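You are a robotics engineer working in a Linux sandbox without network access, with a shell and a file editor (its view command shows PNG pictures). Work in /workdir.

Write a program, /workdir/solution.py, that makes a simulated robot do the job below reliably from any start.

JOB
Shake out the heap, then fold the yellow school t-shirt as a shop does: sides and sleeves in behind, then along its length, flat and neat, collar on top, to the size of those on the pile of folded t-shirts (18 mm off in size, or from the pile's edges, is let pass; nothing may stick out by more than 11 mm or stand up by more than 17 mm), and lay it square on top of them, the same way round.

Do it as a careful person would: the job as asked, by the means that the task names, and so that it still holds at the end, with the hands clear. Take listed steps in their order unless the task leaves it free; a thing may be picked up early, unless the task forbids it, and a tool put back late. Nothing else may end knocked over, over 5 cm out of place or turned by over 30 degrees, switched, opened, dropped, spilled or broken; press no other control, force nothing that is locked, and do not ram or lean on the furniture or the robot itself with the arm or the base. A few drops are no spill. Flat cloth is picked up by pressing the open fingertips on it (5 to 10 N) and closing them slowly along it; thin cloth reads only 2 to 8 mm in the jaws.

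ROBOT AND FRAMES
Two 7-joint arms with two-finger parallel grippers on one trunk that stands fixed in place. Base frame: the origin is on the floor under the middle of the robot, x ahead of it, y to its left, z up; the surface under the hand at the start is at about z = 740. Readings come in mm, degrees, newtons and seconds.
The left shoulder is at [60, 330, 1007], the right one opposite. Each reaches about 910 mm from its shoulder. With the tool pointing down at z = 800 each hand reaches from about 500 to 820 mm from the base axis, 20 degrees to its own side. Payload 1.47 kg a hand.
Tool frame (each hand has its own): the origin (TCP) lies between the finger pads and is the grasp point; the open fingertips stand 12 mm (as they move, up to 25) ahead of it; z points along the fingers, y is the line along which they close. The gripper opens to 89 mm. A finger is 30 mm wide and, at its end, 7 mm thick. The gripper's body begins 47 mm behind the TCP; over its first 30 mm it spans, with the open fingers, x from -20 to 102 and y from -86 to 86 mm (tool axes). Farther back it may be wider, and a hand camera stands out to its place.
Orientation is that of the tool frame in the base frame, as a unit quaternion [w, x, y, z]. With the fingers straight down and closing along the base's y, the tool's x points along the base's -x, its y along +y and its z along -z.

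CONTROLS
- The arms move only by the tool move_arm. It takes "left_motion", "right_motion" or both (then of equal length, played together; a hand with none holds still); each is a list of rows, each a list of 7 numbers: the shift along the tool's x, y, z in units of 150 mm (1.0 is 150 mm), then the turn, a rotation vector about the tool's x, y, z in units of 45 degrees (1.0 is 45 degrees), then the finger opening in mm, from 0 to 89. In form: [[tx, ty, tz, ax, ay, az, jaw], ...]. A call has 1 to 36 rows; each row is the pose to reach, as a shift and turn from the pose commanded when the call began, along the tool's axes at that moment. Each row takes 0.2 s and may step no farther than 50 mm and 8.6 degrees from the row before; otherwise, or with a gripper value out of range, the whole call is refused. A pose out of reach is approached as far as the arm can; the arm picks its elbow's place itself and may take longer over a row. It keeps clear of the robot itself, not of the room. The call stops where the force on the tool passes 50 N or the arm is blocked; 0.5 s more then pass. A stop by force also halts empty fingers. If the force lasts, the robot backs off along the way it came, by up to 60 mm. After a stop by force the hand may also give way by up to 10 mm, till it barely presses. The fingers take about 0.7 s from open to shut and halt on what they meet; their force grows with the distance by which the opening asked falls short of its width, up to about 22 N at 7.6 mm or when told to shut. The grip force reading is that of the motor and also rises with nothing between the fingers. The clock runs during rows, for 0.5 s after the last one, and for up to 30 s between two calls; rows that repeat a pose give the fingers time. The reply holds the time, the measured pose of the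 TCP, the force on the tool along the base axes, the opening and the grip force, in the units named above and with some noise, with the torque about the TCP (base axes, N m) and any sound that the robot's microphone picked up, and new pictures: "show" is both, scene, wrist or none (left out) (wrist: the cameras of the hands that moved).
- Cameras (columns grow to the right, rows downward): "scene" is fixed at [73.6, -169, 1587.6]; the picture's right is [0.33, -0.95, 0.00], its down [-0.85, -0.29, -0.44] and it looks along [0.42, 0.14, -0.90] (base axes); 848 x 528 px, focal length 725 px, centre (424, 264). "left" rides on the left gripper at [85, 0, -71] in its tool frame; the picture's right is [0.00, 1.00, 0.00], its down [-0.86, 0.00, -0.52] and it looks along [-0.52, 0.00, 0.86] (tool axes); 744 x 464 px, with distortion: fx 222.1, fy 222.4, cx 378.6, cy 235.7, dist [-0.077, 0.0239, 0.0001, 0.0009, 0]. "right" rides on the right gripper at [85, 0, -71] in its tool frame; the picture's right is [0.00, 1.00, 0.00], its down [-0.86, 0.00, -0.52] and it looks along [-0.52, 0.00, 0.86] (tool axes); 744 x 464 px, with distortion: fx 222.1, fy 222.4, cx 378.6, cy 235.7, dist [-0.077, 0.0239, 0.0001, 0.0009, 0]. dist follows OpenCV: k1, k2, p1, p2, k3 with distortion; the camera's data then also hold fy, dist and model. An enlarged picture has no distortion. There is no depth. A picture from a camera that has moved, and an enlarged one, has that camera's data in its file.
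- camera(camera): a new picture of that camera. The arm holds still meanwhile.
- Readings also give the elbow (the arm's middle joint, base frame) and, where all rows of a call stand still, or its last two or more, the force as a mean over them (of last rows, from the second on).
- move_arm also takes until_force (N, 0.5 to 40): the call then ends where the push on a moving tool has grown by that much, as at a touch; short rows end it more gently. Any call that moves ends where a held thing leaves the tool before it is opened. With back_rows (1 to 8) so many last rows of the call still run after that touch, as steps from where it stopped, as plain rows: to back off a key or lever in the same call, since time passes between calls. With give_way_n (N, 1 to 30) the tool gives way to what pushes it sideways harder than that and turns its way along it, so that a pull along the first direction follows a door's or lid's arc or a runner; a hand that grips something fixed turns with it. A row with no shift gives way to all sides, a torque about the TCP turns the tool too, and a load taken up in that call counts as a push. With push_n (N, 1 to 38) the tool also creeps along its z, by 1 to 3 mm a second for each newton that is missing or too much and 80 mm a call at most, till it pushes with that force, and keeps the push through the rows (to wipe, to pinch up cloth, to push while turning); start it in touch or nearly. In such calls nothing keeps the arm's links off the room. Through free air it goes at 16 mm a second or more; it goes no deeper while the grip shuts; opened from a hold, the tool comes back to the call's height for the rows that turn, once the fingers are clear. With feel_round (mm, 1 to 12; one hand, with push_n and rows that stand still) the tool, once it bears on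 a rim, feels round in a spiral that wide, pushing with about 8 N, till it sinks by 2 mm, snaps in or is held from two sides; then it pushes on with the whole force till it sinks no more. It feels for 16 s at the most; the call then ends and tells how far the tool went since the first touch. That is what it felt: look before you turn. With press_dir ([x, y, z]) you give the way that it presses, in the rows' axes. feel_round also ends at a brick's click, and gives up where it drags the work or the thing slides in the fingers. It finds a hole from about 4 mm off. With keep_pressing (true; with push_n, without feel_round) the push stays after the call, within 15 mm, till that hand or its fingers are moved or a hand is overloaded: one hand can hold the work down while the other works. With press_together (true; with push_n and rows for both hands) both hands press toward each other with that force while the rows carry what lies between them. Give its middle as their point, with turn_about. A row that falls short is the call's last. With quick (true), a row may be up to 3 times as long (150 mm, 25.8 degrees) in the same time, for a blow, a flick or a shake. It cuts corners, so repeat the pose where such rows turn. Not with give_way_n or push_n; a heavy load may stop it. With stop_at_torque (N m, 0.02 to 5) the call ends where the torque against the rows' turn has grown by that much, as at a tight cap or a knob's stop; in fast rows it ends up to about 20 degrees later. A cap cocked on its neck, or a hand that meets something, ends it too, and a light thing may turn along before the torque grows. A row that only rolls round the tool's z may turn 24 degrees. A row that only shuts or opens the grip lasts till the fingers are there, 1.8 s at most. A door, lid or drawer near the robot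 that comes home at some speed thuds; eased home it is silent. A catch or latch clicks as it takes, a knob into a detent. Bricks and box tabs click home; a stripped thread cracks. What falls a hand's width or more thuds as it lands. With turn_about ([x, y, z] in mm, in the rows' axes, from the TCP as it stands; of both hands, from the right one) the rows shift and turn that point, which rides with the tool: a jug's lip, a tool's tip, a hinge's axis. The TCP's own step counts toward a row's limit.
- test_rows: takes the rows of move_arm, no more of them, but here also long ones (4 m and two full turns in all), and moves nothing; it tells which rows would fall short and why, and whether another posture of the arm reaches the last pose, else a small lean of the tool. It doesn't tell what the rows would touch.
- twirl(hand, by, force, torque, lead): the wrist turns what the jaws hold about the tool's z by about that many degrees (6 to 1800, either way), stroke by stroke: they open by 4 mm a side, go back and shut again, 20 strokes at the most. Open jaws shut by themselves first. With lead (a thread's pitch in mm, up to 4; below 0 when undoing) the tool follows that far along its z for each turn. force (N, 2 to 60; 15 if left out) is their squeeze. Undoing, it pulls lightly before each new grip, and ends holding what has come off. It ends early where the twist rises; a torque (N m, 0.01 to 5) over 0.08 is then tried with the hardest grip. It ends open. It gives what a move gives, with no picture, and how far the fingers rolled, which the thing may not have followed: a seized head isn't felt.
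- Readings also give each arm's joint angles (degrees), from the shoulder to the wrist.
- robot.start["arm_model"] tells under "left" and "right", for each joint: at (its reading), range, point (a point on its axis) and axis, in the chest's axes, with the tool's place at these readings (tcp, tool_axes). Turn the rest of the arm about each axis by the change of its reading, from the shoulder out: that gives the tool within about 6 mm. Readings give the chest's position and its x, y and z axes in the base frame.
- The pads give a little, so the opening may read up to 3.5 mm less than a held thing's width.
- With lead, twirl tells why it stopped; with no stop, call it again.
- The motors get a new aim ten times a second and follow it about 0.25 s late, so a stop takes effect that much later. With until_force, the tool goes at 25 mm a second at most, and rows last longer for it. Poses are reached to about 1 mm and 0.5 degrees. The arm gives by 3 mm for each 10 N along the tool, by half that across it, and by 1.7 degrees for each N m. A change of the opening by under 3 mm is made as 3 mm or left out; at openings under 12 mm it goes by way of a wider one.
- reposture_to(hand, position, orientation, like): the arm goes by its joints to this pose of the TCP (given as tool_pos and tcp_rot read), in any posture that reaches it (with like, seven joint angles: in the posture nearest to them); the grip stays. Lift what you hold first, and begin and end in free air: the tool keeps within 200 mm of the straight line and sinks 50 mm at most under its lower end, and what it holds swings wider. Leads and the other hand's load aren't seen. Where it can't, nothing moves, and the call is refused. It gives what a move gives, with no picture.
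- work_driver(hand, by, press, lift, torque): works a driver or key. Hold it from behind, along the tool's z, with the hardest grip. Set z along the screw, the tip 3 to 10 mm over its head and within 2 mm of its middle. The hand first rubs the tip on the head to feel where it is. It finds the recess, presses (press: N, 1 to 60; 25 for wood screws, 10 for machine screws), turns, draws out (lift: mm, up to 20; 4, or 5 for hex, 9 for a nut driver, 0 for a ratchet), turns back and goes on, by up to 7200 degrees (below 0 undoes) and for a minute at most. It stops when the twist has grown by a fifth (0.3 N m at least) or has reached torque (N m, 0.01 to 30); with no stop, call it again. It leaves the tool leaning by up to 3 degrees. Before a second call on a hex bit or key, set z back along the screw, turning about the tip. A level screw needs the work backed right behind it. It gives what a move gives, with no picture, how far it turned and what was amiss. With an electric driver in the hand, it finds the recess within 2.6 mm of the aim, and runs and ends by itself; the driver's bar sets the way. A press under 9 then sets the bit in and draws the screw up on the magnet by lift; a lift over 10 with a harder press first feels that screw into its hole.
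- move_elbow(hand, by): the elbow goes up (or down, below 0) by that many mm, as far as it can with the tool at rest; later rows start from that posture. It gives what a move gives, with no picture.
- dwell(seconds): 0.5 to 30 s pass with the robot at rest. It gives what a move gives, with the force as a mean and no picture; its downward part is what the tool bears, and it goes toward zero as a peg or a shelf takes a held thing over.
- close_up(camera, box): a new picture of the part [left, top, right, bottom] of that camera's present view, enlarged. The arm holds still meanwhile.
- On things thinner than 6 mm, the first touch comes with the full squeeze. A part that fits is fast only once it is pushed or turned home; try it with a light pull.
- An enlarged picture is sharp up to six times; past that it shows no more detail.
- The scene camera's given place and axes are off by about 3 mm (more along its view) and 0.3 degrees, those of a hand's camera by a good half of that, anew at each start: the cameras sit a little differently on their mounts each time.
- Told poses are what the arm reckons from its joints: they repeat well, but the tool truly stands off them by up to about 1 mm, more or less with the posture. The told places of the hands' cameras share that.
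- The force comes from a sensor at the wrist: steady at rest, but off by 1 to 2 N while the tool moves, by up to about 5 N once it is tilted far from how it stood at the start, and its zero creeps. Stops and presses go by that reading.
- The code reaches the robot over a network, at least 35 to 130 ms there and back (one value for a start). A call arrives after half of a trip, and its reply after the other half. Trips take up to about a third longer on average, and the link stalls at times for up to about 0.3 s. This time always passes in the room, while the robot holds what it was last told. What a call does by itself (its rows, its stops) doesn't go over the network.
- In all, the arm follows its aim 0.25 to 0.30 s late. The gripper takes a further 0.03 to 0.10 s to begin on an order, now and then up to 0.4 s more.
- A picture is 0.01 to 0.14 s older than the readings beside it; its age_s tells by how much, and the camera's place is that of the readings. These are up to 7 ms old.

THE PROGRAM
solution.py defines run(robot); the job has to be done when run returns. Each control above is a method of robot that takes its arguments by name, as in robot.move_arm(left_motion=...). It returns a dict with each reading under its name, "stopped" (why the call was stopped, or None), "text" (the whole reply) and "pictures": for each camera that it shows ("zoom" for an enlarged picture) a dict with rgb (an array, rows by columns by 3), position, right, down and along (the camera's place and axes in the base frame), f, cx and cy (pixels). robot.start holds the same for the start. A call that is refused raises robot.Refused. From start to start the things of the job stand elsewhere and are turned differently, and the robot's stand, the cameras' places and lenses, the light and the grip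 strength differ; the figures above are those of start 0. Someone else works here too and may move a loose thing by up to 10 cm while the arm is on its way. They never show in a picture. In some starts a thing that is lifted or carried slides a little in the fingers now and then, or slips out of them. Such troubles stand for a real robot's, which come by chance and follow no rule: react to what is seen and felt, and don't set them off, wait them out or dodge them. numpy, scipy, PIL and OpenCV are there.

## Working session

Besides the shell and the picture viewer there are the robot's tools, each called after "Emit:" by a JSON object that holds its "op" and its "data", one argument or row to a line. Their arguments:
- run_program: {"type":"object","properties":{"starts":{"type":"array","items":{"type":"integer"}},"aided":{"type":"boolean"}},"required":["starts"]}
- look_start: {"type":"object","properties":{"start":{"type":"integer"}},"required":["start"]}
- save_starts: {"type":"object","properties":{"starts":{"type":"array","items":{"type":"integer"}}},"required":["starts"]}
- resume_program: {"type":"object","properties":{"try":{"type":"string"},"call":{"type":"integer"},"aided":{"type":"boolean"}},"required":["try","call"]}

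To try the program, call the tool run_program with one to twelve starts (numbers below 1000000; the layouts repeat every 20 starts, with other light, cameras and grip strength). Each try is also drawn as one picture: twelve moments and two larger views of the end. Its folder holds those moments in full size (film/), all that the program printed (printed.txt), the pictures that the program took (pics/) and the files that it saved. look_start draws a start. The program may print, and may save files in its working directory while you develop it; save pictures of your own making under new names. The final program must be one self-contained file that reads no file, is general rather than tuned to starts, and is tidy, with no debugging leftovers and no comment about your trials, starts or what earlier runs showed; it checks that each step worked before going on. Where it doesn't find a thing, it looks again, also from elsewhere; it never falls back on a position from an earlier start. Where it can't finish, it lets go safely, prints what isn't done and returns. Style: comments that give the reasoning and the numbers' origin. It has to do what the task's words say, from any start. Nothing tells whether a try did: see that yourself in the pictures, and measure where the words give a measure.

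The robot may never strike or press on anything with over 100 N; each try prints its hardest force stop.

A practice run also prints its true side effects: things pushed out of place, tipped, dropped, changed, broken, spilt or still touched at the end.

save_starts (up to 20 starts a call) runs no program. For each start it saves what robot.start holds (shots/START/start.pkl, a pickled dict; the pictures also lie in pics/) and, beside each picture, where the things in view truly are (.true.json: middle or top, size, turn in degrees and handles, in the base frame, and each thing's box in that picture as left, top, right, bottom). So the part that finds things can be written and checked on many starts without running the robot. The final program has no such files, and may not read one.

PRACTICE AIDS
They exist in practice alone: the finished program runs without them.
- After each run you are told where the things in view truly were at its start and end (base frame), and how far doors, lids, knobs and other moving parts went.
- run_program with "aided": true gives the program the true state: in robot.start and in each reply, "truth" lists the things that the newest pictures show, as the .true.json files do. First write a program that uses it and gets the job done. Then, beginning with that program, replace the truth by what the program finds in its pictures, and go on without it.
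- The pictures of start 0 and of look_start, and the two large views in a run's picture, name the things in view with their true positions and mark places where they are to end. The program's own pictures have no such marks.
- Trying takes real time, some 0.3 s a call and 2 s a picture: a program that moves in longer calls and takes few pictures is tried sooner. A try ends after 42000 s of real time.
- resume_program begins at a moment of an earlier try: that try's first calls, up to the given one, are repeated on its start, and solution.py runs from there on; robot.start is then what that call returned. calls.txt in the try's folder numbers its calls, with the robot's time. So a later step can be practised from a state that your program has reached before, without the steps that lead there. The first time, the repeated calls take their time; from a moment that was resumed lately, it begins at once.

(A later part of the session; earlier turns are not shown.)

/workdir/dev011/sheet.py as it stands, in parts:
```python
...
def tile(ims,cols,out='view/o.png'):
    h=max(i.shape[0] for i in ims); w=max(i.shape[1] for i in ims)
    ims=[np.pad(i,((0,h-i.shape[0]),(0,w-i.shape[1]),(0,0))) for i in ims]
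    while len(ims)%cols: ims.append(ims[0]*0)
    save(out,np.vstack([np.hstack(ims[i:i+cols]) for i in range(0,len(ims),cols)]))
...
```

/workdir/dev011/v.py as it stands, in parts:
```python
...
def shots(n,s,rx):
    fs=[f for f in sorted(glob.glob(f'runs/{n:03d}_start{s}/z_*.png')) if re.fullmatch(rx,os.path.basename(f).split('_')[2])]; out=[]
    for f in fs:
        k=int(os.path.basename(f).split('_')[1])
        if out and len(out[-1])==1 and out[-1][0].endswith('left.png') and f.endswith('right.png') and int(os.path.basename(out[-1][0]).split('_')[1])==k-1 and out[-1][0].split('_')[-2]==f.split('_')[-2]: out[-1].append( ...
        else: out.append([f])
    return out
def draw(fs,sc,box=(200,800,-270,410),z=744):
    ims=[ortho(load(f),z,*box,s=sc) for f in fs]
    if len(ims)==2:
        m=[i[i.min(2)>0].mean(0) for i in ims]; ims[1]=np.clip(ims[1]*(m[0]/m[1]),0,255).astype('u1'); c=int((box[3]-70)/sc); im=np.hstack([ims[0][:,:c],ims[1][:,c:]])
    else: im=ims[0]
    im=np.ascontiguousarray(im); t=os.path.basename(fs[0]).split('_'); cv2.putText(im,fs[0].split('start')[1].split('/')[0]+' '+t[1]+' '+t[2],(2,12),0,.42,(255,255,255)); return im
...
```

Emit:
{"op": "run_program", "data": {
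  "starts": [48,49,50,51,52,53,54,55,56,57,58,59],
  "aided": true
}}

```text
start 48: the program ran to its end; ended at 215 s after 97 calls; force stops 1, the hardest at 89 N; side effects: none; picture: runs/012_start48/film.png
truly, at the start (base frame, mm): yellow school t-shirt middle [400.0, -58.0, 777.0], its own corners (two of the hem, then the upper outer ends) [[388.0, 10.0, 742.0], [418.0, -35.0, 742.0], [410.0, -168.0, 741.0], [337.0, -44.0, 745.0]], the middle of its top edge [393.0, -92.0, 798.0], 16% lying open; folded blue t-shirt middle [455.0, -431.0, 771.0], turned -69.0 degrees; folded green t-shirt middle [463.0, -434.0, 750.0], turned -72.0 degrees
truly, at the end (base frame, mm): yellow school t-shirt middle [450.0, -426.0, 793.0], its own corners (two of the hem, then the upper outer ends) [[533.0, -369.0, 797.0], [565.0, -424.0, 801.0], [447.0, -397.0, 791.0], [453.0, -440.0, 789.0]], the middle of its top edge [569.0, -388.0, 797.0], 29% lying open; folded blue t-shirt middle [455.0, -431.0, 771.0], turned -69.0 degrees; folded green t-shirt middle [463.0, -434.0, 750.0], turned -72.0 degrees
Opening the shirt: a move was cut short
off [-6. 22.] turn 12 size [230. 219.] bulge 14
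off [ 1. 11.] turn 5 size [229. 215.] bulge 20
off [6. 6.] turn 1 size [230. 218.] bulge 19

start 49: the program crashed; ended at 124 s after 53 calls; force stops 0; side effects: none; picture: runs/012_start49/film.png
truly, at the start (base frame, mm): yellow school t-shirt middle [420.0, -82.0, 777.0], its own corners (two of the hem, then the upper outer ends) [[432.0, -150.0, 742.0], [402.0, -105.0, 742.0], [410.0, 28.0, 741.0], [483.0, -96.0, 745.0]], the middle of its top edge [427.0, -48.0, 798.0], 16% lying open; folded blue t-shirt middle [431.0, -466.0, 771.0], turned -113.0 degrees; folded green t-shirt middle [434.0, -474.0, 750.0], turned -116.0 degrees
truly, at the end (base frame, mm): yellow school t-shirt middle [401.0, 75.0, 756.0], its own corners (two of the hem, then the upper outer ends) [[295.0, 41.0, 750.0], [281.0, 95.0, 747.0], [422.0, 63.0, 751.0], [404.0, 67.0, 745.0]], the middle of its top edge [340.0, 83.0, 762.0], 26% lying open
Not done: a move was cut short
Traceback (most recent call last):
  File "solution.py", line 1217, in run
    job(arms)
    ~~~^^^^^^
  File "solution.py", line 1210, in job
    stack(arms, shirt, bundle, pile)
    ~~~~~^^^^^^^^^^^^^^^^^^^^^^^^^^^
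  File "solution.py", line 1186, in stack
    legs = tow(arms, shirt, bundle, pile)
  File "solution.py", line 1110, in tow
    pinch(arms, [grip])
    ~~~~~^^^^^^^^^^^^^^
  File "solution.py", line 729, in pinch
    arms.go(*before, *pinch_legs(grips, parked))
    ~~~~~~~^^^^^^^^^^^^^^^^^^^^^^^^^^^^^^^^^^^^^
  File "solution.py", line 283, in go
    raise Setback("a move was cut short")
<run_path>.Setback: a move was cut short

During handling of the above exception, another exception occurred:

Traceback (most recent call last):
  File "solution.py", line 1220, in run
    let_go(arms)
    ~~~~~~^^^^^^
  File "solution.py", line 771, in let_go
    arms.go(leg({hand: arms.at(hand, jaw=50) for hand in HANDS}, rows=2),
    ~~~~~~~^^^^^^^^^^^^^^^^^^^^^^^^^^^^^^^^^^^^^^^^^^^^^^^^^^^^^^^^^^^^^^
  File "solution.py", line 283, in go
    raise Setback("a move was cut short")
<run_path>.Setback: a move was cut short

start 50: the program crashed; ended at 117 s after 53 calls; force stops 0; side effects: none; picture: runs/012_start50/film.png
truly, at the start (base frame, mm): yellow school t-shirt middle [420.0, -82.0, 777.0], its own corners (two of the hem, then the upper outer ends) [[432.0, -150.0, 742.0], [402.0, -105.0, 742.0], [410.0, 28.0, 741.0], [483.0, -96.0, 745.0]], the middle of its top edge [427.0, -48.0, 798.0], 16% lying open; folded blue t-shirt middle [409.0, -531.0, 771.0], turned -101.0 degrees; folded green t-shirt middle [414.0, -537.0, 750.0], turned -104.0 degrees
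truly, at the end (base frame, mm): yellow school t-shirt middle [414.0, 57.0, 755.0], its own corners (two of the hem, then the upper outer ends) [[317.0, 49.0, 747.0], [316.0, 59.0, 749.0], [436.0, 64.0, 745.0], [427.0, 51.0, 745.0]], the middle of its top edge [302.0, 49.0, 776.0], 26% lying open
Not done: a move was cut short
Traceback (most recent call last):
  File "solution.py", line 1217, in run
    job(arms)
    ~~~^^^^^^
  File "solution.py", line 1210, in job
    stack(arms, shirt, bundle, pile)
    ~~~~~^^^^^^^^^^^^^^^^^^^^^^^^^^^
  File "solution.py", line 1186, in stack
    legs = tow(arms, shirt, bundle, pile)
  File "solution.py", line 1110, in tow
    pinch(arms, [grip])
    ~~~~~^^^^^^^^^^^^^^
  File "solution.py", line 729, in pinch
    arms.go(*before, *pinch_legs(grips, parked))
    ~~~~~~~^^^^^^^^^^^^^^^^^^^^^^^^^^^^^^^^^^^^^
  File "solution.py", line 283, in go
    raise Setback("a move was cut short")
<run_path>.Setback: a move was cut short

During handling of the above exception, another exception occurred:

Traceback (most recent call last):
  File "solution.py", line 1220, in run
    let_go(arms)
    ~~~~~~^^^^^^
  File "solution.py", line 771, in let_go
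    arms.go(leg({hand: arms.at(hand, jaw=50) for hand in HANDS}, rows=2),
    ~~~~~~~^^^^^^^^^^^^^^^^^^^^^^^^^^^^^^^^^^^^^^^^^^^^^^^^^^^^^^^^^^^^^^
  File "solution.py", line 283, in go
    raise Setback("a move was cut short")
<run_path>.Setback: a move was cut short

start 51: the program ran to its end; ended at 164 s after 76 calls; force stops 0; side effects: none; picture: runs/012_start51/film.png
truly, at the start (base frame, mm): yellow school t-shirt middle [420.0, -82.0, 777.0], its own corners (two of the hem, then the upper outer ends) [[432.0, -150.0, 742.0], [402.0, -105.0, 742.0], [410.0, 28.0, 741.0], [483.0, -96.0, 745.0]], the middle of its top edge [427.0, -48.0, 798.0], 16% lying open; folded blue t-shirt middle [419.0, -447.0, 771.0], turned -83.0 degrees; folded green t-shirt middle [425.0, -452.0, 750.0], turned -86.0 degrees
truly, at the end (base frame, mm): yellow school t-shirt middle [398.0, -440.0, 792.0], its own corners (two of the hem, then the upper outer ends) [[528.0, -374.0, 794.0], [510.0, -408.0, 795.0], [420.0, -479.0, 792.0], [390.0, -372.0, 792.0]], the middle of its top edge [499.0, -436.0, 795.0], 30% lying open; folded blue t-shirt middle [416.0, -452.0, 771.0], turned -83.0 degrees; folded green t-shirt middle [424.0, -454.0, 750.0], turned -86.0 degrees
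off [ 5. 20.] turn 5 size [231. 222.] bulge 10
off [4. 4.] turn -2 size [219. 232.] bulge 18
off [3. 5.] turn 1 size [228. 220.] bulge 24

start 52: the program crashed; ended at 117 s after 52 calls; force stops 0; side effects: none; picture: runs/012_start52/film.png
truly, at the start (base frame, mm): yellow school t-shirt middle [420.0, -82.0, 777.0], its own corners (two of the hem, then the upper outer ends) [[432.0, -150.0, 742.0], [402.0, -105.0, 742.0], [410.0, 28.0, 741.0], [483.0, -96.0, 745.0]], the middle of its top edge [427.0, -48.0, 798.0], 16% lying open; folded blue t-shirt middle [412.0, -448.0, 771.0], turned -77.0 degrees; folded green t-shirt middle [419.0, -452.0, 750.0], turned -79.0 degrees
truly, at the end (base frame, mm): yellow school t-shirt middle [410.0, 69.0, 753.0], its own corners (two of the hem, then the upper outer ends) [[322.0, 49.0, 754.0], [291.0, 110.0, 750.0], [427.0, 62.0, 745.0], [387.0, 39.0, 745.0]], the middle of its top edge [311.0, 71.0, 770.0], 29% lying open
Not done: a move was cut short
Traceback (most recent call last):
  File "solution.py", line 1217, in run
    job(arms)
    ~~~^^^^^^
  File "solution.py", line 1210, in job
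    stack(arms, shirt, bundle, pile)
    ~~~~~^^^^^^^^^^^^^^^^^^^^^^^^^^^
  File "solution.py", line 1186, in stack
    legs = tow(arms, shirt, bundle, pile)
  File "solution.py", line 1110, in tow
    pinch(arms, [grip])
    ~~~~~^^^^^^^^^^^^^^
  File "solution.py", line 729, in pinch
    arms.go(*before, *pinch_legs(grips, parked))
    ~~~~~~~^^^^^^^^^^^^^^^^^^^^^^^^^^^^^^^^^^^^^
  File "solution.py", line 283, in go
    raise Setback("a move was cut short")
<run_path>.Setback: a move was cut short

During handling of the above exception, another exception occurred:

Traceback (most recent call last):
  File "solution.py", line 1220, in run
    let_go(arms)
    ~~~~~~^^^^^^
  File "solution.py", line 771, in let_go
    arms.go(leg({hand: arms.at(hand, jaw=50) for hand in HANDS}, rows=2),
    ~~~~~~~^^^^^^^^^^^^^^^^^^^^^^^^^^^^^^^^^^^^^^^^^^^^^^^^^^^^^^^^^^^^^^
  File "solution.py", line 283, in go
    raise Setback("a move was cut short")
<run_path>.Setback: a move was cut short

start 53: the program ran to its end; ended at 204 s after 90 calls; force stops 0; side effects: none; picture: runs/012_start53/film.png
truly, at the start (base frame, mm): yellow school t-shirt middle [401.0, -80.0, 775.0], its own corners (two of the hem, then the upper outer ends) [[482.0, -85.0, 742.0], [406.0, -103.0, 741.0], [384.0, 18.0, 741.0], [462.0, -153.0, 743.0]], the middle of its top edge [310.0, -27.0, 741.0], 17% lying open; folded blue t-shirt middle [423.0, -424.0, 771.0], turned -58.0 degrees; folded green t-shirt middle [431.0, -425.0, 750.0], turned -61.0 degrees
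truly, at the end (base frame, mm): yellow school t-shirt middle [389.0, -422.0, 788.0], its own corners (two of the hem, then the upper outer ends) [[443.0, -273.0, 773.0], [537.0, -373.0, 783.0], [367.0, -426.0, 786.0], [381.0, -455.0, 791.0]], the middle of its top edge [473.0, -379.0, 793.0], 31% lying open; folded blue t-shirt middle [423.0, -425.0, 771.0], turned -58.0 degrees; folded green t-shirt middle [431.0, -425.0, 750.0], turned -61.0 degrees
off [-15.  15.] turn 8 size [223. 223.] bulge 7
off [-14.  14.] turn 7 size [224. 221.] bulge 21
off [-14.  16.] turn 9 size [222. 221.] bulge 26

start 54: the program ran to its end; ended at 219 s after 94 calls; force stops 0; side effects: none; picture: runs/012_start54/film.png
truly, at the start (base frame, mm): yellow school t-shirt middle [401.0, -80.0, 775.0], its own corners (two of the hem, then the upper outer ends) [[482.0, -85.0, 742.0], [406.0, -103.0, 741.0], [384.0, 18.0, 741.0], [462.0, -153.0, 743.0]], the middle of its top edge [310.0, -27.0, 741.0], 17% lying open; folded blue t-shirt middle [501.0, -429.0, 771.0], turned -68.0 degrees; folded green t-shirt middle [509.0, -432.0, 750.0], turned -71.0 degrees
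truly, at the end (base frame, mm): yellow school t-shirt middle [489.0, -427.0, 793.0], its own corners (two of the hem, then the upper outer ends) [[584.0, -363.0, 800.0], [616.0, -419.0, 808.0], [499.0, -445.0, 788.0], [466.0, -406.0, 787.0]], the middle of its top edge [606.0, -403.0, 794.0], 28% lying open; folded blue t-shirt middle [501.0, -429.0, 771.0], turned -68.0 degrees; folded green t-shirt middle [509.0, -432.0, 750.0], turned -71.0 degrees
off [-7. 19.] turn 13 size [241. 226.] bulge 18
off [-2.  9.] turn 7 size [233. 221.] bulge 28
off [-0.  5.] turn 7 size [229. 216.] bulge 33

start 55: the program ran to its end; ended at 216 s after 92 calls; force stops 1, the hardest at 50 N; side effects: none; picture: runs/012_start55/film.png
truly, at the start (base frame, mm): yellow school t-shirt middle [401.0, -80.0, 775.0], its own corners (two of the hem, then the upper outer ends) [[482.0, -85.0, 742.0], [406.0, -103.0, 741.0], [384.0, 18.0, 741.0], [462.0, -153.0, 743.0]], the middle of its top edge [310.0, -27.0, 741.0], 17% lying open; folded blue t-shirt middle [422.0, -434.0, 771.0], turned -94.0 degrees; folded green t-shirt middle [428.0, -440.0, 750.0], turned -96.0 degrees
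truly, at the end (base frame, mm): yellow school t-shirt middle [429.0, -442.0, 789.0], its own corners (two of the hem, then the upper outer ends) [[562.0, -418.0, 805.0], [551.0, -494.0, 796.0], [436.0, -506.0, 790.0], [400.0, -410.0, 787.0]], the middle of its top edge [527.0, -444.0, 788.0], 32% lying open; folded blue t-shirt middle [434.0, -457.0, 771.0], turned -92.0 degrees; folded green t-shirt middle [436.0, -455.0, 750.0], turned -95.0 degrees
Opening the shirt: a move was cut short
off [11. -2.] turn -3 size [233. 230.] bulge 17
Not done: the fingers closed on nothing

start 56: the program crashed; ended at 113 s after 52 calls; force stops 0; side effects: none; picture: runs/012_start56/film.png
truly, at the start (base frame, mm): yellow school t-shirt middle [420.0, -82.0, 777.0], its own corners (two of the hem, then the upper outer ends) [[432.0, -150.0, 742.0], [402.0, -105.0, 742.0], [410.0, 28.0, 741.0], [483.0, -96.0, 745.0]], the middle of its top edge [427.0, -48.0, 798.0], 16% lying open; folded blue t-shirt middle [451.0, -461.0, 771.0], turned -116.0 degrees; folded green t-shirt middle [454.0, -469.0, 750.0], turned -118.0 degrees
truly, at the end (base frame, mm): yellow school t-shirt middle [409.0, 62.0, 755.0], its own corners (two of the hem, then the upper outer ends) [[310.0, 33.0, 749.0], [364.0, 140.0, 759.0], [446.0, 82.0, 750.0], [442.0, 74.0, 745.0]], the middle of its top edge [322.0, 34.0, 775.0], 26% lying open
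Not done: a move was cut short
Traceback (most recent call last):
  File "solution.py", line 1217, in run
    job(arms)
    ~~~^^^^^^
  File "solution.py", line 1210, in job
    stack(arms, shirt, bundle, pile)
    ~~~~~^^^^^^^^^^^^^^^^^^^^^^^^^^^
  File "solution.py", line 1186, in stack
    legs = tow(arms, shirt, bundle, pile)
  File "solution.py", line 1110, in tow
    pinch(arms, [grip])
    ~~~~~^^^^^^^^^^^^^^
  File "solution.py", line 729, in pinch
    arms.go(*before, *pinch_legs(grips, parked))
    ~~~~~~~^^^^^^^^^^^^^^^^^^^^^^^^^^^^^^^^^^^^^
  File "solution.py", line 283, in go
    raise Setback("a move was cut short")
<run_path>.Setback: a move was cut short

During handling of the above exception, another exception occurred:

Traceback (most recent call last):
  File "solution.py", line 1220, in run
    let_go(arms)
    ~~~~~~^^^^^^
  File "solution.py", line 771, in let_go
    arms.go(leg({hand: arms.at(hand, jaw=50) for hand in HANDS}, rows=2),
    ~~~~~~~^^^^^^^^^^^^^^^^^^^^^^^^^^^^^^^^^^^^^^^^^^^^^^^^^^^^^^^^^^^^^^
  File "solution.py", line 283, in go
    raise Setback("a move was cut short")
<run_path>.Setback: a move was cut short

start 57: the program ran to its end; ended at 208 s after 91 calls; force stops 0; side effects: none; picture: runs/012_start57/film.png
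truly, at the start (base frame, mm): yellow school t-shirt middle [419.0, -60.0, 775.0], its own corners (two of the hem, then the upper outer ends) [[338.0, -55.0, 742.0], [414.0, -37.0, 741.0], [436.0, -158.0, 741.0], [358.0, 13.0, 743.0]], the middle of its top edge [510.0, -113.0, 741.0], 17% lying open; folded blue t-shirt middle [485.0, -431.0, 771.0], turned -83.0 degrees; folded green t-shirt middle [492.0, -436.0, 750.0], turned -85.0 degrees
truly, at the end (base frame, mm): yellow school t-shirt middle [463.0, -436.0, 796.0], its own corners (two of the hem, then the upper outer ends) [[526.0, -313.0, 768.0], [550.0, -541.0, 784.0], [468.0, -451.0, 787.0], [386.0, -359.0, 812.0]], the middle of its top edge [549.0, -412.0, 787.0], 31% lying open; folded blue t-shirt middle [479.0, -443.0, 771.0], turned -83.0 degrees; folded green t-shirt middle [490.0, -440.0, 750.0], turned -85.0 degrees
off [23. -3.] turn -3 size [230. 217.] bulge 24
off [19. -2.] turn -5 size [231. 214.] bulge 27
off [15.  9.] turn -2 size [252. 207.] bulge 30

start 58: the program ran to its end; ended at 225 s after 94 calls; force stops 0; side effects: none; picture: runs/012_start58/film.png
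truly, at the start (base frame, mm): yellow school t-shirt middle [401.0, -80.0, 775.0], its own corners (two of the hem, then the upper outer ends) [[482.0, -85.0, 742.0], [406.0, -103.0, 741.0], [384.0, 18.0, 741.0], [462.0, -153.0, 743.0]], the middle of its top edge [310.0, -27.0, 741.0], 17% lying open; folded blue t-shirt middle [370.0, -532.0, 771.0], turned -90.0 degrees; folded green t-shirt middle [376.0, -537.0, 750.0], turned -93.0 degrees
truly, at the end (base frame, mm): yellow school t-shirt middle [356.0, -532.0, 793.0], its own corners (two of the hem, then the upper outer ends) [[430.0, -415.0, 794.0], [441.0, -649.0, 778.0], [333.0, -546.0, 787.0], [332.0, -508.0, 786.0]], the middle of its top edge [447.0, -548.0, 788.0], 31% lying open; folded blue t-shirt middle [370.0, -532.0, 771.0], turned -90.0 degrees; folded green t-shirt middle [377.0, -537.0, 750.0], turned -93.0 degrees
off [12. -1.] turn -1 size [232. 222.] bulge 10
off [7. 3.] turn -1 size [241. 214.] bulge 11
off [6. 3.] turn -1 size [244. 213.] bulge 14

start 59: the program crashed; ended at 115 s after 52 calls; force stops 0; side effects: none; picture: runs/012_start59/film.png
truly, at the start (base frame, mm): yellow school t-shirt middle [420.0, -82.0, 777.0], its own corners (two of the hem, then the upper outer ends) [[432.0, -150.0, 742.0], [402.0, -105.0, 742.0], [410.0, 28.0, 741.0], [483.0, -96.0, 745.0]], the middle of its top edge [427.0, -48.0, 798.0], 16% lying open; folded blue t-shirt middle [423.0, -438.0, 771.0], turned -107.0 degrees
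truly, at the end (base frame, mm): yellow school t-shirt middle [386.0, 71.0, 754.0], its own corners (two of the hem, then the upper outer ends) [[255.0, 18.0, 742.0], [309.0, 196.0, 752.0], [421.0, 68.0, 745.0], [439.0, 18.0, 745.0]], the middle of its top edge [271.0, 66.0, 754.0], 30% lying open
Not done: a move was cut short
Traceback (most recent call last):
  File "solution.py", line 1217, in run
    job(arms)
    ~~~^^^^^^
  File "solution.py", line 1210, in job
    stack(arms, shirt, bundle, pile)
    ~~~~~^^^^^^^^^^^^^^^^^^^^^^^^^^^
  File "solution.py", line 1186, in stack
    legs = tow(arms, shirt, bundle, pile)
  File "solution.py", line 1110, in tow
    pinch(arms, [grip])
    ~~~~~^^^^^^^^^^^^^^
  File "solution.py", line 729, in pinch
    arms.go(*before, *pinch_legs(grips, parked))
    ~~~~~~~^^^^^^^^^^^^^^^^^^^^^^^^^^^^^^^^^^^^^
  File "solution.py", line 283, in go
    raise Setback("a move was cut short")
<run_path>.Setback: a move was cut short

During handling of the above exception, another exception occurred:

Traceback (most recent call last):
  File "solution.py", line 1220, in run
    let_go(arms)
    ~~~~~~^^^^^^
  File "solution.py", line 771, in let_go
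    arms.go(leg({hand: arms.at(hand, jaw=50) for hand in HANDS}, rows=2),
    ~~~~~~~^^^^^^^^^^^^^^^^^^^^^^^^^^^^^^^^^^^^^^^^^^^^^^^^^^^^^^^^^^^^^^
  File "solution.py", line 283, in go
    raise Setback("a move was cut short")
<run_path>.Setback: a move was cut short
```

```bash
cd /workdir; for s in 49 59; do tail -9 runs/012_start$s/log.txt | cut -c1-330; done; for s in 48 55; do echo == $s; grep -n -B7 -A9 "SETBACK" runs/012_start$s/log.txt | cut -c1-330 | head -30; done
```

```text
BOX [427.7, -468.7] -24.3 size [224.7, 200.7] out lo [3.2, 2.8] out hi [4.9, 4.4]
own [-79.0, -83.5]
TOW 10 800 800 steer 63 stretch 0 strike 15 over 0 run 1009
PINCH tow [('right', [471.0, 156.0], -47)]
  #52 rows 22 t 122.2 dt 4.4 real 16 gap 208  right hand out of reach, approached as far as the arm can: row 10 (row 10: joint 1 at its end (1 is at the shoulder); short by 18.0 mm and 6.0 degrees)
      right [471.1, 155.9, 777.6, -47.2, 0.0, 0.0, 0.0] off [12.0, -56.8, 91.5] open 55.4 F [-0.1, 0.1, -0.1]
  #53 rows 4 t 124.3 dt 2.1 real 8 gap 232  right hand out of reach, approached as far as the arm can: row 3 (row 3: joint 1 at its end (1 is at the shoulder); short by 10.0 mm and 0.0 degrees)
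      left [480.0, 450.0, 1120.0, 270.0, 0.0, 0.0, 50.0] off [0.4, 0.3, -0.5] open 49.9 F [-0.3, -0.1, -0.1]
      right [483.1, 99.1, 950.0, -73.5, 0.0, 0.0, 50.0] off [1.8, -1.1, -50.8] open 50.3 F [-0.2, 0.5, -0.1]
BOX [420.3, -443.0] -17.6 size [228.4, 204.4] out lo [3.3, 3.3] out hi [4.8, 4.3]
own [-72.3, -107.6]
TOW 180 800 800 steer 57 stretch 2 strike 0 over 0 run 1102
PINCH tow [('right', [445.0, 174.0], -45)]
  #51 rows 22 t 113.4 dt 4.4 real 18 gap 188  right hand out of reach, approached as far as the arm can: row 10 (row 10: joint 1 at its end (1 is at the shoulder); short by 32.0 mm and 10.0 degrees)
      right [444.7, 174.3, 777.6, -44.9, 0.0, 0.0, 0.0] off [13.2, -68.2, 96.6] open 55.7 F [0.2, 0.3, 0.6]
  #52 rows 4 t 115.0 dt 1.6 real 7 gap 225  right hand out of reach, approached as far as the arm can: row 4 (row 4: joint 1 at its end (1 is at the shoulder); short by 35.0 mm and 0.0 degrees)
      left [480.0, 450.0, 1120.0, 270.0, 0.0, 0.0, 50.0] off [-0.2, 1.1, -0.2] open 50.4 F [-0.1, -0.4, 0.4]
      right [457.9, 106.1, 950.0, -76.0, 0.0, 0.0, 50.0] off [1.4, -0.2, -35.5] open 49.6 F [0.3, -0.2, 0.4]
== 48
106-SNAP look n 43 own [[242.0, -112.0, 751.0], [243.0, 243.0, 750.0], [622.0, 335.0, 744.0], [625.0, -193.0, 749.0]] neck [711.0, 72.0, 742.0] open 1.0 top 760.0 mid [498.0, 69.0, 743.0]
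107-FIT {'top': (0.82, -179), 'body': (1.0, -180)} (345, 6, -180) ['shake', 'top', 'hem', 'top', 'hem', 'top']
108-FACE badge 0.0 neck 0.0
109-PINCH hem [('left', [281.0, 214.0], 270), ('right', [279.0, -84.0], -270)]
110-  #45 rows 14 t 121.2 dt 4.0 real 68 gap 188 stopped in row 13 (left hand): the force on the tool passed its limit at 89 N (the readings are from after the stop); the commanded pose is now the measured one
111-      left [281.1, 214.1, 776.6, 270.4, 0.0, 0.0, 0.0] off [-0.5, -0.8, -8.9] open 5.2 F [0.9, 0.2, 2.3]
112-      right [279.0, -83.7, 776.6, -269.6, 0.0, 0.0, 0.0] off [-0.6, 1.7, -8.7] open 4.0 F [0.8, 0.3, 0.5]
113:SETBACK a move was cut short
114-  #46 rows 6 t 123.8 dt 2.6 real 46 gap 185 
115-      left [280.6, 213.3, 950.0, 270.4, 0.0, 0.0, 50.0] off [-0.1, -0.1, 0.5] open 49.6 F [0.7, 0.0, -0.2]
116-      right [278.4, -82.0, 950.0, -269.8, 0.0, 0.0, 50.0] off [0.2, 0.1, -0.1] open 50.0 F [0.1, 0.3, -0.1]
117-  #47 rows 3 t 125.8 dt 2.0 real 7 gap 281 
118-      left [480.0, 340.0, 1120.0, 270.0, 0.0, -12.0, 89.0] off [-1.3, -1.2, 0.8] open 88.8 F [0.2, -0.3, 0.3]
119-      right [480.0, -200.0, 1120.0, -270.0, 0.0, 12.0, 89.0] off [-1.2, 2.8, 0.3] open 88.8 F [-0.1, 0.1, -0.1]
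120-  #48 reposture t 127.5
121-  #49 reposture t 129.2
122-SNAP look n 50 own [[252.0, -105.0, 745.0], [248.0, 244.0, 743.0], [622.0, 335.0, 744.0], [625.0, -193.0, 749.0]] neck [711.0, 72.0, 742.0] open 1.0 top 760.0 mid [499.0, 69.0, 743.0]
== 55
68-SNAP look n 28 own [[761.0, 168.0, 750.0], [776.0, -63.0, 742.0], [448.0, -225.0, 742.0], [416.0, 166.0, 745.0]] neck [330.0, 17.0, 742.0] open 0.9 top 768.0 mid [542.0, 41.0, 745.0]
69-FIT {'top': (0.9, 7), 'body': (0.5, 10)} (268, 13, 4) ['shake', 'hem', 'hem']
70-FLAT length 471.5 span -259.6 193.5 outside 2324.0 mid [546.4, 53.2]
71-PINCH shoulders [('left', [385.0, 215.0], 277), ('right', [433.0, -152.0], -263)]
72-  #30 rows 14 t 84.2 dt 3.6 real 96 gap 260 stopped in row 13 (left hand): the force on the tool passed its limit at 50 N (the readings are from after the stop); the commanded pose is now the measured one
73-      left [384.6, 214.8, 776.6, 276.7, 0.0, 0.0, 0.0] off [-1.0, -2.0, -7.8] open 4.0 F [-1.5, 0.7, 9.3]
74-      right [433.2, -152.2, 776.6, -263.3, 0.0, 0.0, 0.0] off [1.0, 2.6, -8.5] open 3.6 F [-0.7, 0.1, 2.1]
75:SETBACK a move was cut short
76-  #31 rows 6 t 87.8 dt 3.6 real 123 gap 256 
77-      left [383.6, 212.8, 950.0, 276.8, 0.0, 0.0, 50.0] off [-0.9, 0.4, -1.3] open 50.4 F [0.1, 0.0, 0.1]
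78-      right [434.2, -149.6, 950.0, -263.4, 0.0, 0.0, 50.0] off [-0.6, 0.1, 0.0] open 50.0 F [-0.4, -0.2, -0.3]
79-  #32 rows 2 t 88.9 dt 1.1 real 4 gap 363 
80-      left [480.0, 340.0, 1120.0, 270.0, 0.0, -12.0, 89.0] off [-0.4, -0.1, -1.8] open 88.8 F [0.3, -0.1, 0.5]
81-      right [480.0, -200.0, 1120.0, -270.0, 0.0, 12.0, 89.0] off [1.0, 0.9, 0.1] open 88.8 F [0.3, 0.3, 0.3]
82-  #33 reposture t 89.7
83-  #34 reposture t 90.5
84-SNAP look n 35 own [[757.0, 173.0, 750.0], [775.0, -63.0, 742.0], [469.0, -230.0, 742.0], [423.0, 164.0, 744.0]] neck [334.0, 16.0, 742.0] open 0.8 top 768.0 mid [543.0, 42.0, 745.0]
```

```bash
cd /workdir; python dev/v.py 12 48,49,50,51,52,53 'look|hems|sleeves|folded' 10 3.4; for s in 48 49 50 51 52 53 54 55 56 57 58 59; do echo $s $(grep VAR runs/012_start$s/log.txt) $(grep "FIT" runs/012_start$s/log.txt | tail -1| sed 's/.*\[/[/') $(grep FLAT runs/012_start$s/log.txt | cut -d' ' -f3); done
```

```text
48 VAR {'bow': 0.48, 'sleeve': 155, 'hemdn': 400} ['shake', 'top', 'hem', 'top', 'hem', 'top', 'hem'] 488.8 488.7 473.9
49 VAR {'bow': 0.72, 'sleeve': 155, 'hemdn': 400} ['shake', 'hem'] 465.3
50 VAR {'bow': 0.48, 'sleeve': 185, 'hemdn': 400} ['shake', 'hem'] 467.1
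51 VAR {'bow': 0.72, 'sleeve': 185, 'hemdn': 400} ['shake', 'hem', 'hem'] 488.5 477.2
52 VAR {'bow': 0.48, 'sleeve': 155, 'hemdn': 425} ['shake', 'hem'] 468.0
53 VAR {'bow': 0.72, 'sleeve': 155, 'hemdn': 425} ['shake', 'hem', 'hem', 'top', 'hem', 'hem'] 490.1 482.6 464.7 445.1
54 VAR {'bow': 0.48, 'sleeve': 185, 'hemdn': 425} ['shake', 'hem', 'top', 'hem', 'top', 'hem', 'hem'] 495.0 490.1 491.6 480.7
55 VAR {'bow': 0.72, 'sleeve': 185, 'hemdn': 425} ['shake', 'hem', 'hem', 'top', 'top', 'hem', 'top', 'hem'] 454.7 471.5 464.7 488.2
56 VAR {'bow': 0.48, 'sleeve': 155, 'hemdn': 375} ['shake', 'hem'] 467.0
57 VAR {'bow': 0.72, 'sleeve': 155, 'hemdn': 375} ['shake', 'shake', 'top', 'hem', 'hem'] 468.6 474.0
58 VAR {'bow': 0.48, 'sleeve': 185, 'hemdn': 375} ['shake', 'hem', 'top', 'hem', 'hem', 'top', 'hem'] 494.0 490.4 488.1 478.3
59 VAR {'bow': 0.72, 'sleeve': 185, 'hemdn': 375} ['shake', 'hem'] 469.0
```

View /workdir/view/o.png

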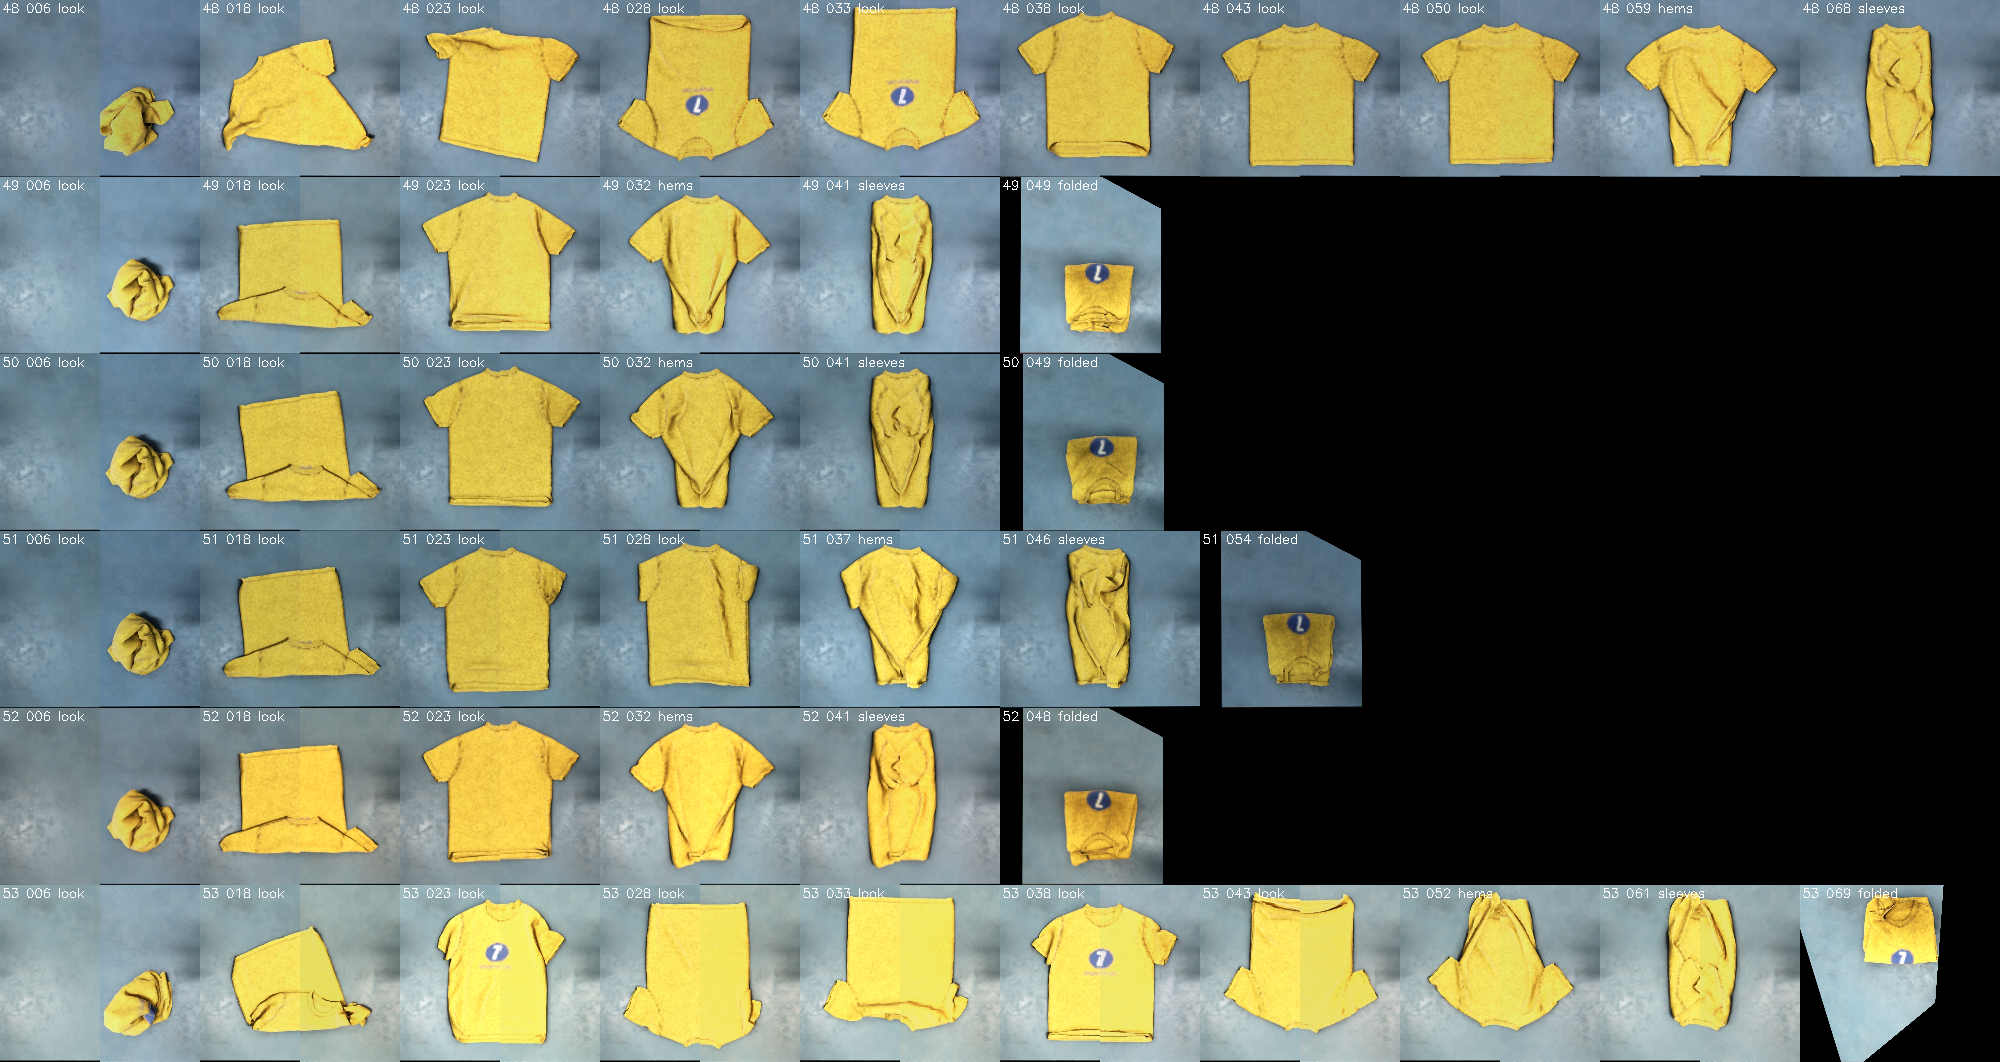

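```bash
cd /workdir; grep -r -B3 -A2 "passed its limit" runs/*/log.txt | cut -c1-250 | grep -v "^--" | grep -v SNAP | head -40; cat runs/012_start48/calls.txt | sed -n 43,47p; ls runs/012_start48/film | head -20; grep -c PINCH runs/01[12]*/log.txt | awk -F: '{s+=$2} END {print s}'
```

```text
runs/004_start0/log.txt-      right [400.0, -220.0, 830.0, -90.0, 0.0, 0.0, 0.0] off 0.7 0.2 open 19.2 F [0.1, 0.0, 0.6]
runs/004_start0/log.txt-tail [426.0, -26.0] [-0.2, -1.0] len 195.7
runs/004_start0/log.txt:  #10 rows 13q t 12.9 dt 1.8 real 76 stopped in row 5 (left hand): the force on the tool passed its limit at 61 N (the readings are from after the stop) (hand on the other arm); the commanded pose is now the measured one
runs/004_start0/log.txt-      left [422.1, -47.6, 792.6, 79.7, 0.0, 0.0, 0.0] off 65.2 7.7 open 59.6 F [-0.5, 0.3, 3.3]
runs/004_start0/log.txt:  #12 rows 3q t 14.8 dt 1.9 real 81 stopped in row 3 (left hand): the force on the tool passed its limit at 56 N (the readings are from after the stop) (hand on the other arm); the commanded pose is now the measured one
runs/004_start0/log.txt-      right [400.0, -220.0, 930.0, -90.0, 0.0, 0.0, 89.0] off 50.9 7.6 open 88.8 F [1.0, -0.6, 0.9]
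runs/004_start0/log.txt-  #13 rows 11q t 18.4 dt 3.6 real 33 
runs/004_start1/log.txt-      right [400.0, -220.0, 830.0, -90.0, 0.0, 0.0, 0.0] off 0.5 0.2 open 15.5 F [0.0, 0.1, 0.1]
runs/004_start1/log.txt-tail [374.0, -114.0] [0.2, -1.0] len 109.1
runs/004_start1/log.txt:  #10 rows 14q t 13.9 dt 2.0 real 109 stopped in row 5 (right hand): the force on the tool passed its limit at 83 N (the readings are from after the stop) (hand on the other arm); the commanded pose is now the measured one lef
runs/004_start1/log.txt-      left [378.4, -135.5, 792.6, 101.7, 0.0, 0.0, 0.0] off 34.5 7.0 open 59.8 F [-5.0, 3.0, -7.3]
runs/004_start1/log.txt-  #12 rows 3q t 15.6 dt 1.7 real 63 
runs/004_start1/log.txt-      right [400.0, -220.0, 930.0, -90.0, 0.0, 0.0, 89.0] off 31.9 5.9 open 88.6 F [0.3, -0.5, 0.7]
runs/004_start1/log.txt:  #13 rows 11q t 16.8 dt 1.2 real 15 stopped in row 4 (left hand): the force on the tool passed its limit at 62 N (the readings are from after the stop) (hand on the other arm); the commanded pose is now the measured one
runs/004_start1/log.txt-      left [494.6, 11.6, 1420.0, 90.0, 35.5, -26.0, 0.0] off 487.4 39.4 open 0.0 F [3.8, 4.9, -15.2]
runs/004_start1/log.txt-      right [330.0, -430.0, 1130.0, -40.0, 0.0, 0.0, 89.0] off 207.4 37.6 open 88.6 F [3.8, -3.3, 5.5]
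runs/004_start3/log.txt-      right [400.0, -220.0, 830.0, -90.0, 0.0, 0.0, 0.0] off 0.9 0.2 open 20.0 F [-0.2, 0.2, 0.1]
runs/004_start3/log.txt-tail [378.0, -102.0] [0.1, -1.0] len 120.0
runs/004_start3/log.txt:  #10 rows 13q t 14.0 dt 1.8 real 90 stopped in row 4 (right hand): the force on the tool passed its limit at 95 N (the readings are from after the stop) (hand on the other arm); the commanded pose is now the measured one
runs/004_start3/log.txt-      left [380.1, -123.9, 792.6, 95.5, 0.0, 0.0, 0.0] off 87.0 12.2 open 59.9 F [0.3, 0.5, -0.8]
runs/004_start4/log.txt-      right [400.0, -220.0, 830.0, -90.0, 0.0, 0.0, 0.0] off 0.6 0.2 open 17.6 F [0.3, 0.2, 0.0]
runs/004_start4/log.txt-tail [516.0, -172.0] [-1.0, -0.0] len 125.5
runs/004_start4/log.txt:  #10 rows 13q t 14.6 dt 1.7 real 109 stopped in row 4 (right hand): the force on the tool passed its limit at 66 N (the readings are from after the stop) (hand on the other arm); the commanded pose is now the measured one
runs/004_start4/log.txt-      left [494.0, -172.5, 792.6, 1.3, 0.0, 0.0, 0.0] off 78.9 3.9 open 60.1 F [-2.7, 1.1, 4.2]
runs/004_start4/log.txt:  #12 rows 3q t 18.2 dt 3.6 real 151 stopped in row 3 (left hand): the force on the tool passed its limit at 61 N (the readings are from after the stop) (hand on the other arm); the commanded pose is now the measured one
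runs/004_start4/log.txt-      right [400.0, -220.0, 930.0, -90.0, 0.0, 0.0, 89.0] off 61.9 6.0 open 88.4 F [-0.7, -1.4, 2.6]
runs/004_start4/log.txt-  #13 rows 11q t 21.9 dt 3.7 real 44 
runs/004_start5/log.txt-      right [400.0, -220.0, 830.0, -90.0, 0.0, 0.0, 0.0] off 0.6 0.2 open 14.4 F [0.1, 0.3, 0.1]
runs/004_start5/log.txt-tail [310.0, -148.0] [1.0, 0.0] len 115.3
runs/004_start5/log.txt:  #10 rows 13q t 13.8 dt 1.7 real 95 stopped in row 5 (left hand): the force on the tool passed its limit at 139 N (the readings are from after the stop) (hand on the other arm); the commanded pose is now the measured one
runs/004_start5/log.txt-      left [332.0, -147.4, 792.6, 1.6, 0.0, 0.0, 0.0] off 61.3 3.5 open 60.0 F [0.0, 0.3, 2.2]
runs/004_start5/log.txt:  #12 rows 3q t 15.8 dt 2.0 real 77 stopped in row 3 (left hand): the force on the tool passed its limit at 64 N (the readings are from after the stop) (hand on the other arm); the commanded pose is now the measured one
runs/004_start5/log.txt-      right [400.0, -220.0, 930.0, -90.0, 0.0, 0.0, 89.0] off 54.5 4.6 open 88.3 F [1.2, -2.2, 1.8]
runs/004_start5/log.txt-  #13 rows 11q t 19.5 dt 3.7 real 30 
runs/004_start5/log.txt-      right [445.8, -153.3, 1100.0, -10.0, 0.0, 0.0, 89.0] off 2.4 0.8 open 88.3 F [0.3, -0.1, 0.0]
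runs/004_start5/log.txt-tail [392.0, -336.0] [0.1, 1.0] len 726.0
runs/004_start5/log.txt:  #21 rows 14q t 25.6 dt 2.2 real 33 stopped in row 6 (right hand): the force on the tool passed its limit at 59 N (the readings are from after the stop); the commanded pose is now the measured one
runs/004_start5/log.txt-      right [393.8, -314.1, 792.6, -94.7, 0.0, 0.0, 0.0] off 9.1 1.3 open 60.0 F [0.1, 0.1, 3.0]
runs/004_start6/log.txt-      right [400.0, -220.0, 830.0, -90.0, 0.0, 0.0, 0.0] off 0.6 0.2 open 18.4 F [-0.3, 0.1, 0.0]
runs/004_start6/log.txt-tail [422.0, -30.0] [-0.1, -1.0] len 191.3
43 117.3 s close_up
44 117.4 s close_up
45 121.2 s move_arm
46 123.8 s move_arm
47 125.8 s move_arm
00_0s.png
01_11s.png
02_33s.png
03_52s.png
04_72s.png
05_86s.png
06_107s.png
07_121s.png
08_149s.png
09_168s.png
10_203s.png
11_215s.png
282
```

```bash
cd /workdir; python - <<'E'
import sys; sys.path.insert(0,'dev')
from v import *
ims=[]
for s in (48,49,50,51,52,56,59,57):
    ims+=[draw(fs,2.2,(215,790,-215,355)) for fs in shots(12,s,'look')[-1:]]+[draw(fs,2.2,(215,790,-130,270)) for fs in shots(12,s,'hems|sleeves')]
    fs=shots(12,s,'folded')[0]; x=640 if s in(53,57,58) else 380
    ims+=[draw(fs,1.15,(x-150,x+150,-80,220),751)]
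rows=[np.hstack([np.pad(i,((0,264-i.shape[0]),(0,0),(0,0))) for i in ims[k:k+4]]) for k in range(0,len(ims),4)]
tile(rows,2)
E
for s in 48 49 50 51 52 53 54 55 56 57 58 59; do echo $s $(grep WIDTHS runs/012_start$s/log.txt) $(grep -A0 -B0 "BOX" runs/012_start$s/log.txt | sed -n 4p); done
```

```text
48 WIDTHS [(99, 101), (106, 104), (112, 104), (116, 104), (119, 107), (115, 113), (109, 105), (106, 104), (96, 100)] --
49 WIDTHS [(95, 99), (99, 107), (96, 110), (98, 110), (96, 108), (95, 97), (95, 91), (92, 86), (86, 82)] --
50 WIDTHS [(98, 94), (103, 103), (103, 106), (100, 112), (98, 108), (91, 103), (87, 99), (82, 94), (76, 88)] --
51 WIDTHS [(105, 99), (101, 103), (106, 98), (112, 98), (109, 107), (103, 107), (96, 104), (86, 104), (75, 101)] --
52 WIDTHS [(97, 104), (101, 113), (106, 116), (109, 121), (108, 122), (109, 121), (106, 116), (103, 111), (96, 102)] --
53 WIDTHS [(99, 97), (108, 101), (110, 112), (113, 117), (113, 117), (114, 116), (114, 108), (109, 99), (97, 85)] --
54 WIDTHS [(98, 98), (100, 104), (102, 108), (104, 113), (108, 117), (106, 118), (102, 116), (98, 112), (98, 105)] --
55 WIDTHS [(96, 102), (104, 98), (109, 107), (115, 109), (120, 110), (122, 110), (123, 105), (117, 97), (109, 91)] --
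56 WIDTHS [(102, 96), (107, 105), (102, 110), (101, 110), (94, 115), (86, 118), (81, 117), (78, 116), (75, 109)] --
57 WIDTHS [(98, 100), (105, 111), (112, 113), (113, 113), (105, 111), (104, 109), (101, 108), (117, 113), (108, 106)] --
58 WIDTHS [(96, 94), (104, 100), (111, 103), (114, 107), (115, 108), (113, 111), (108, 108), (106, 112), (97, 117)] --
59 WIDTHS [(100, 102), (108, 102), (113, 115), (113, 120), (112, 122), (108, 119), (95, 117), (114, 118), (100, 114)] --
```

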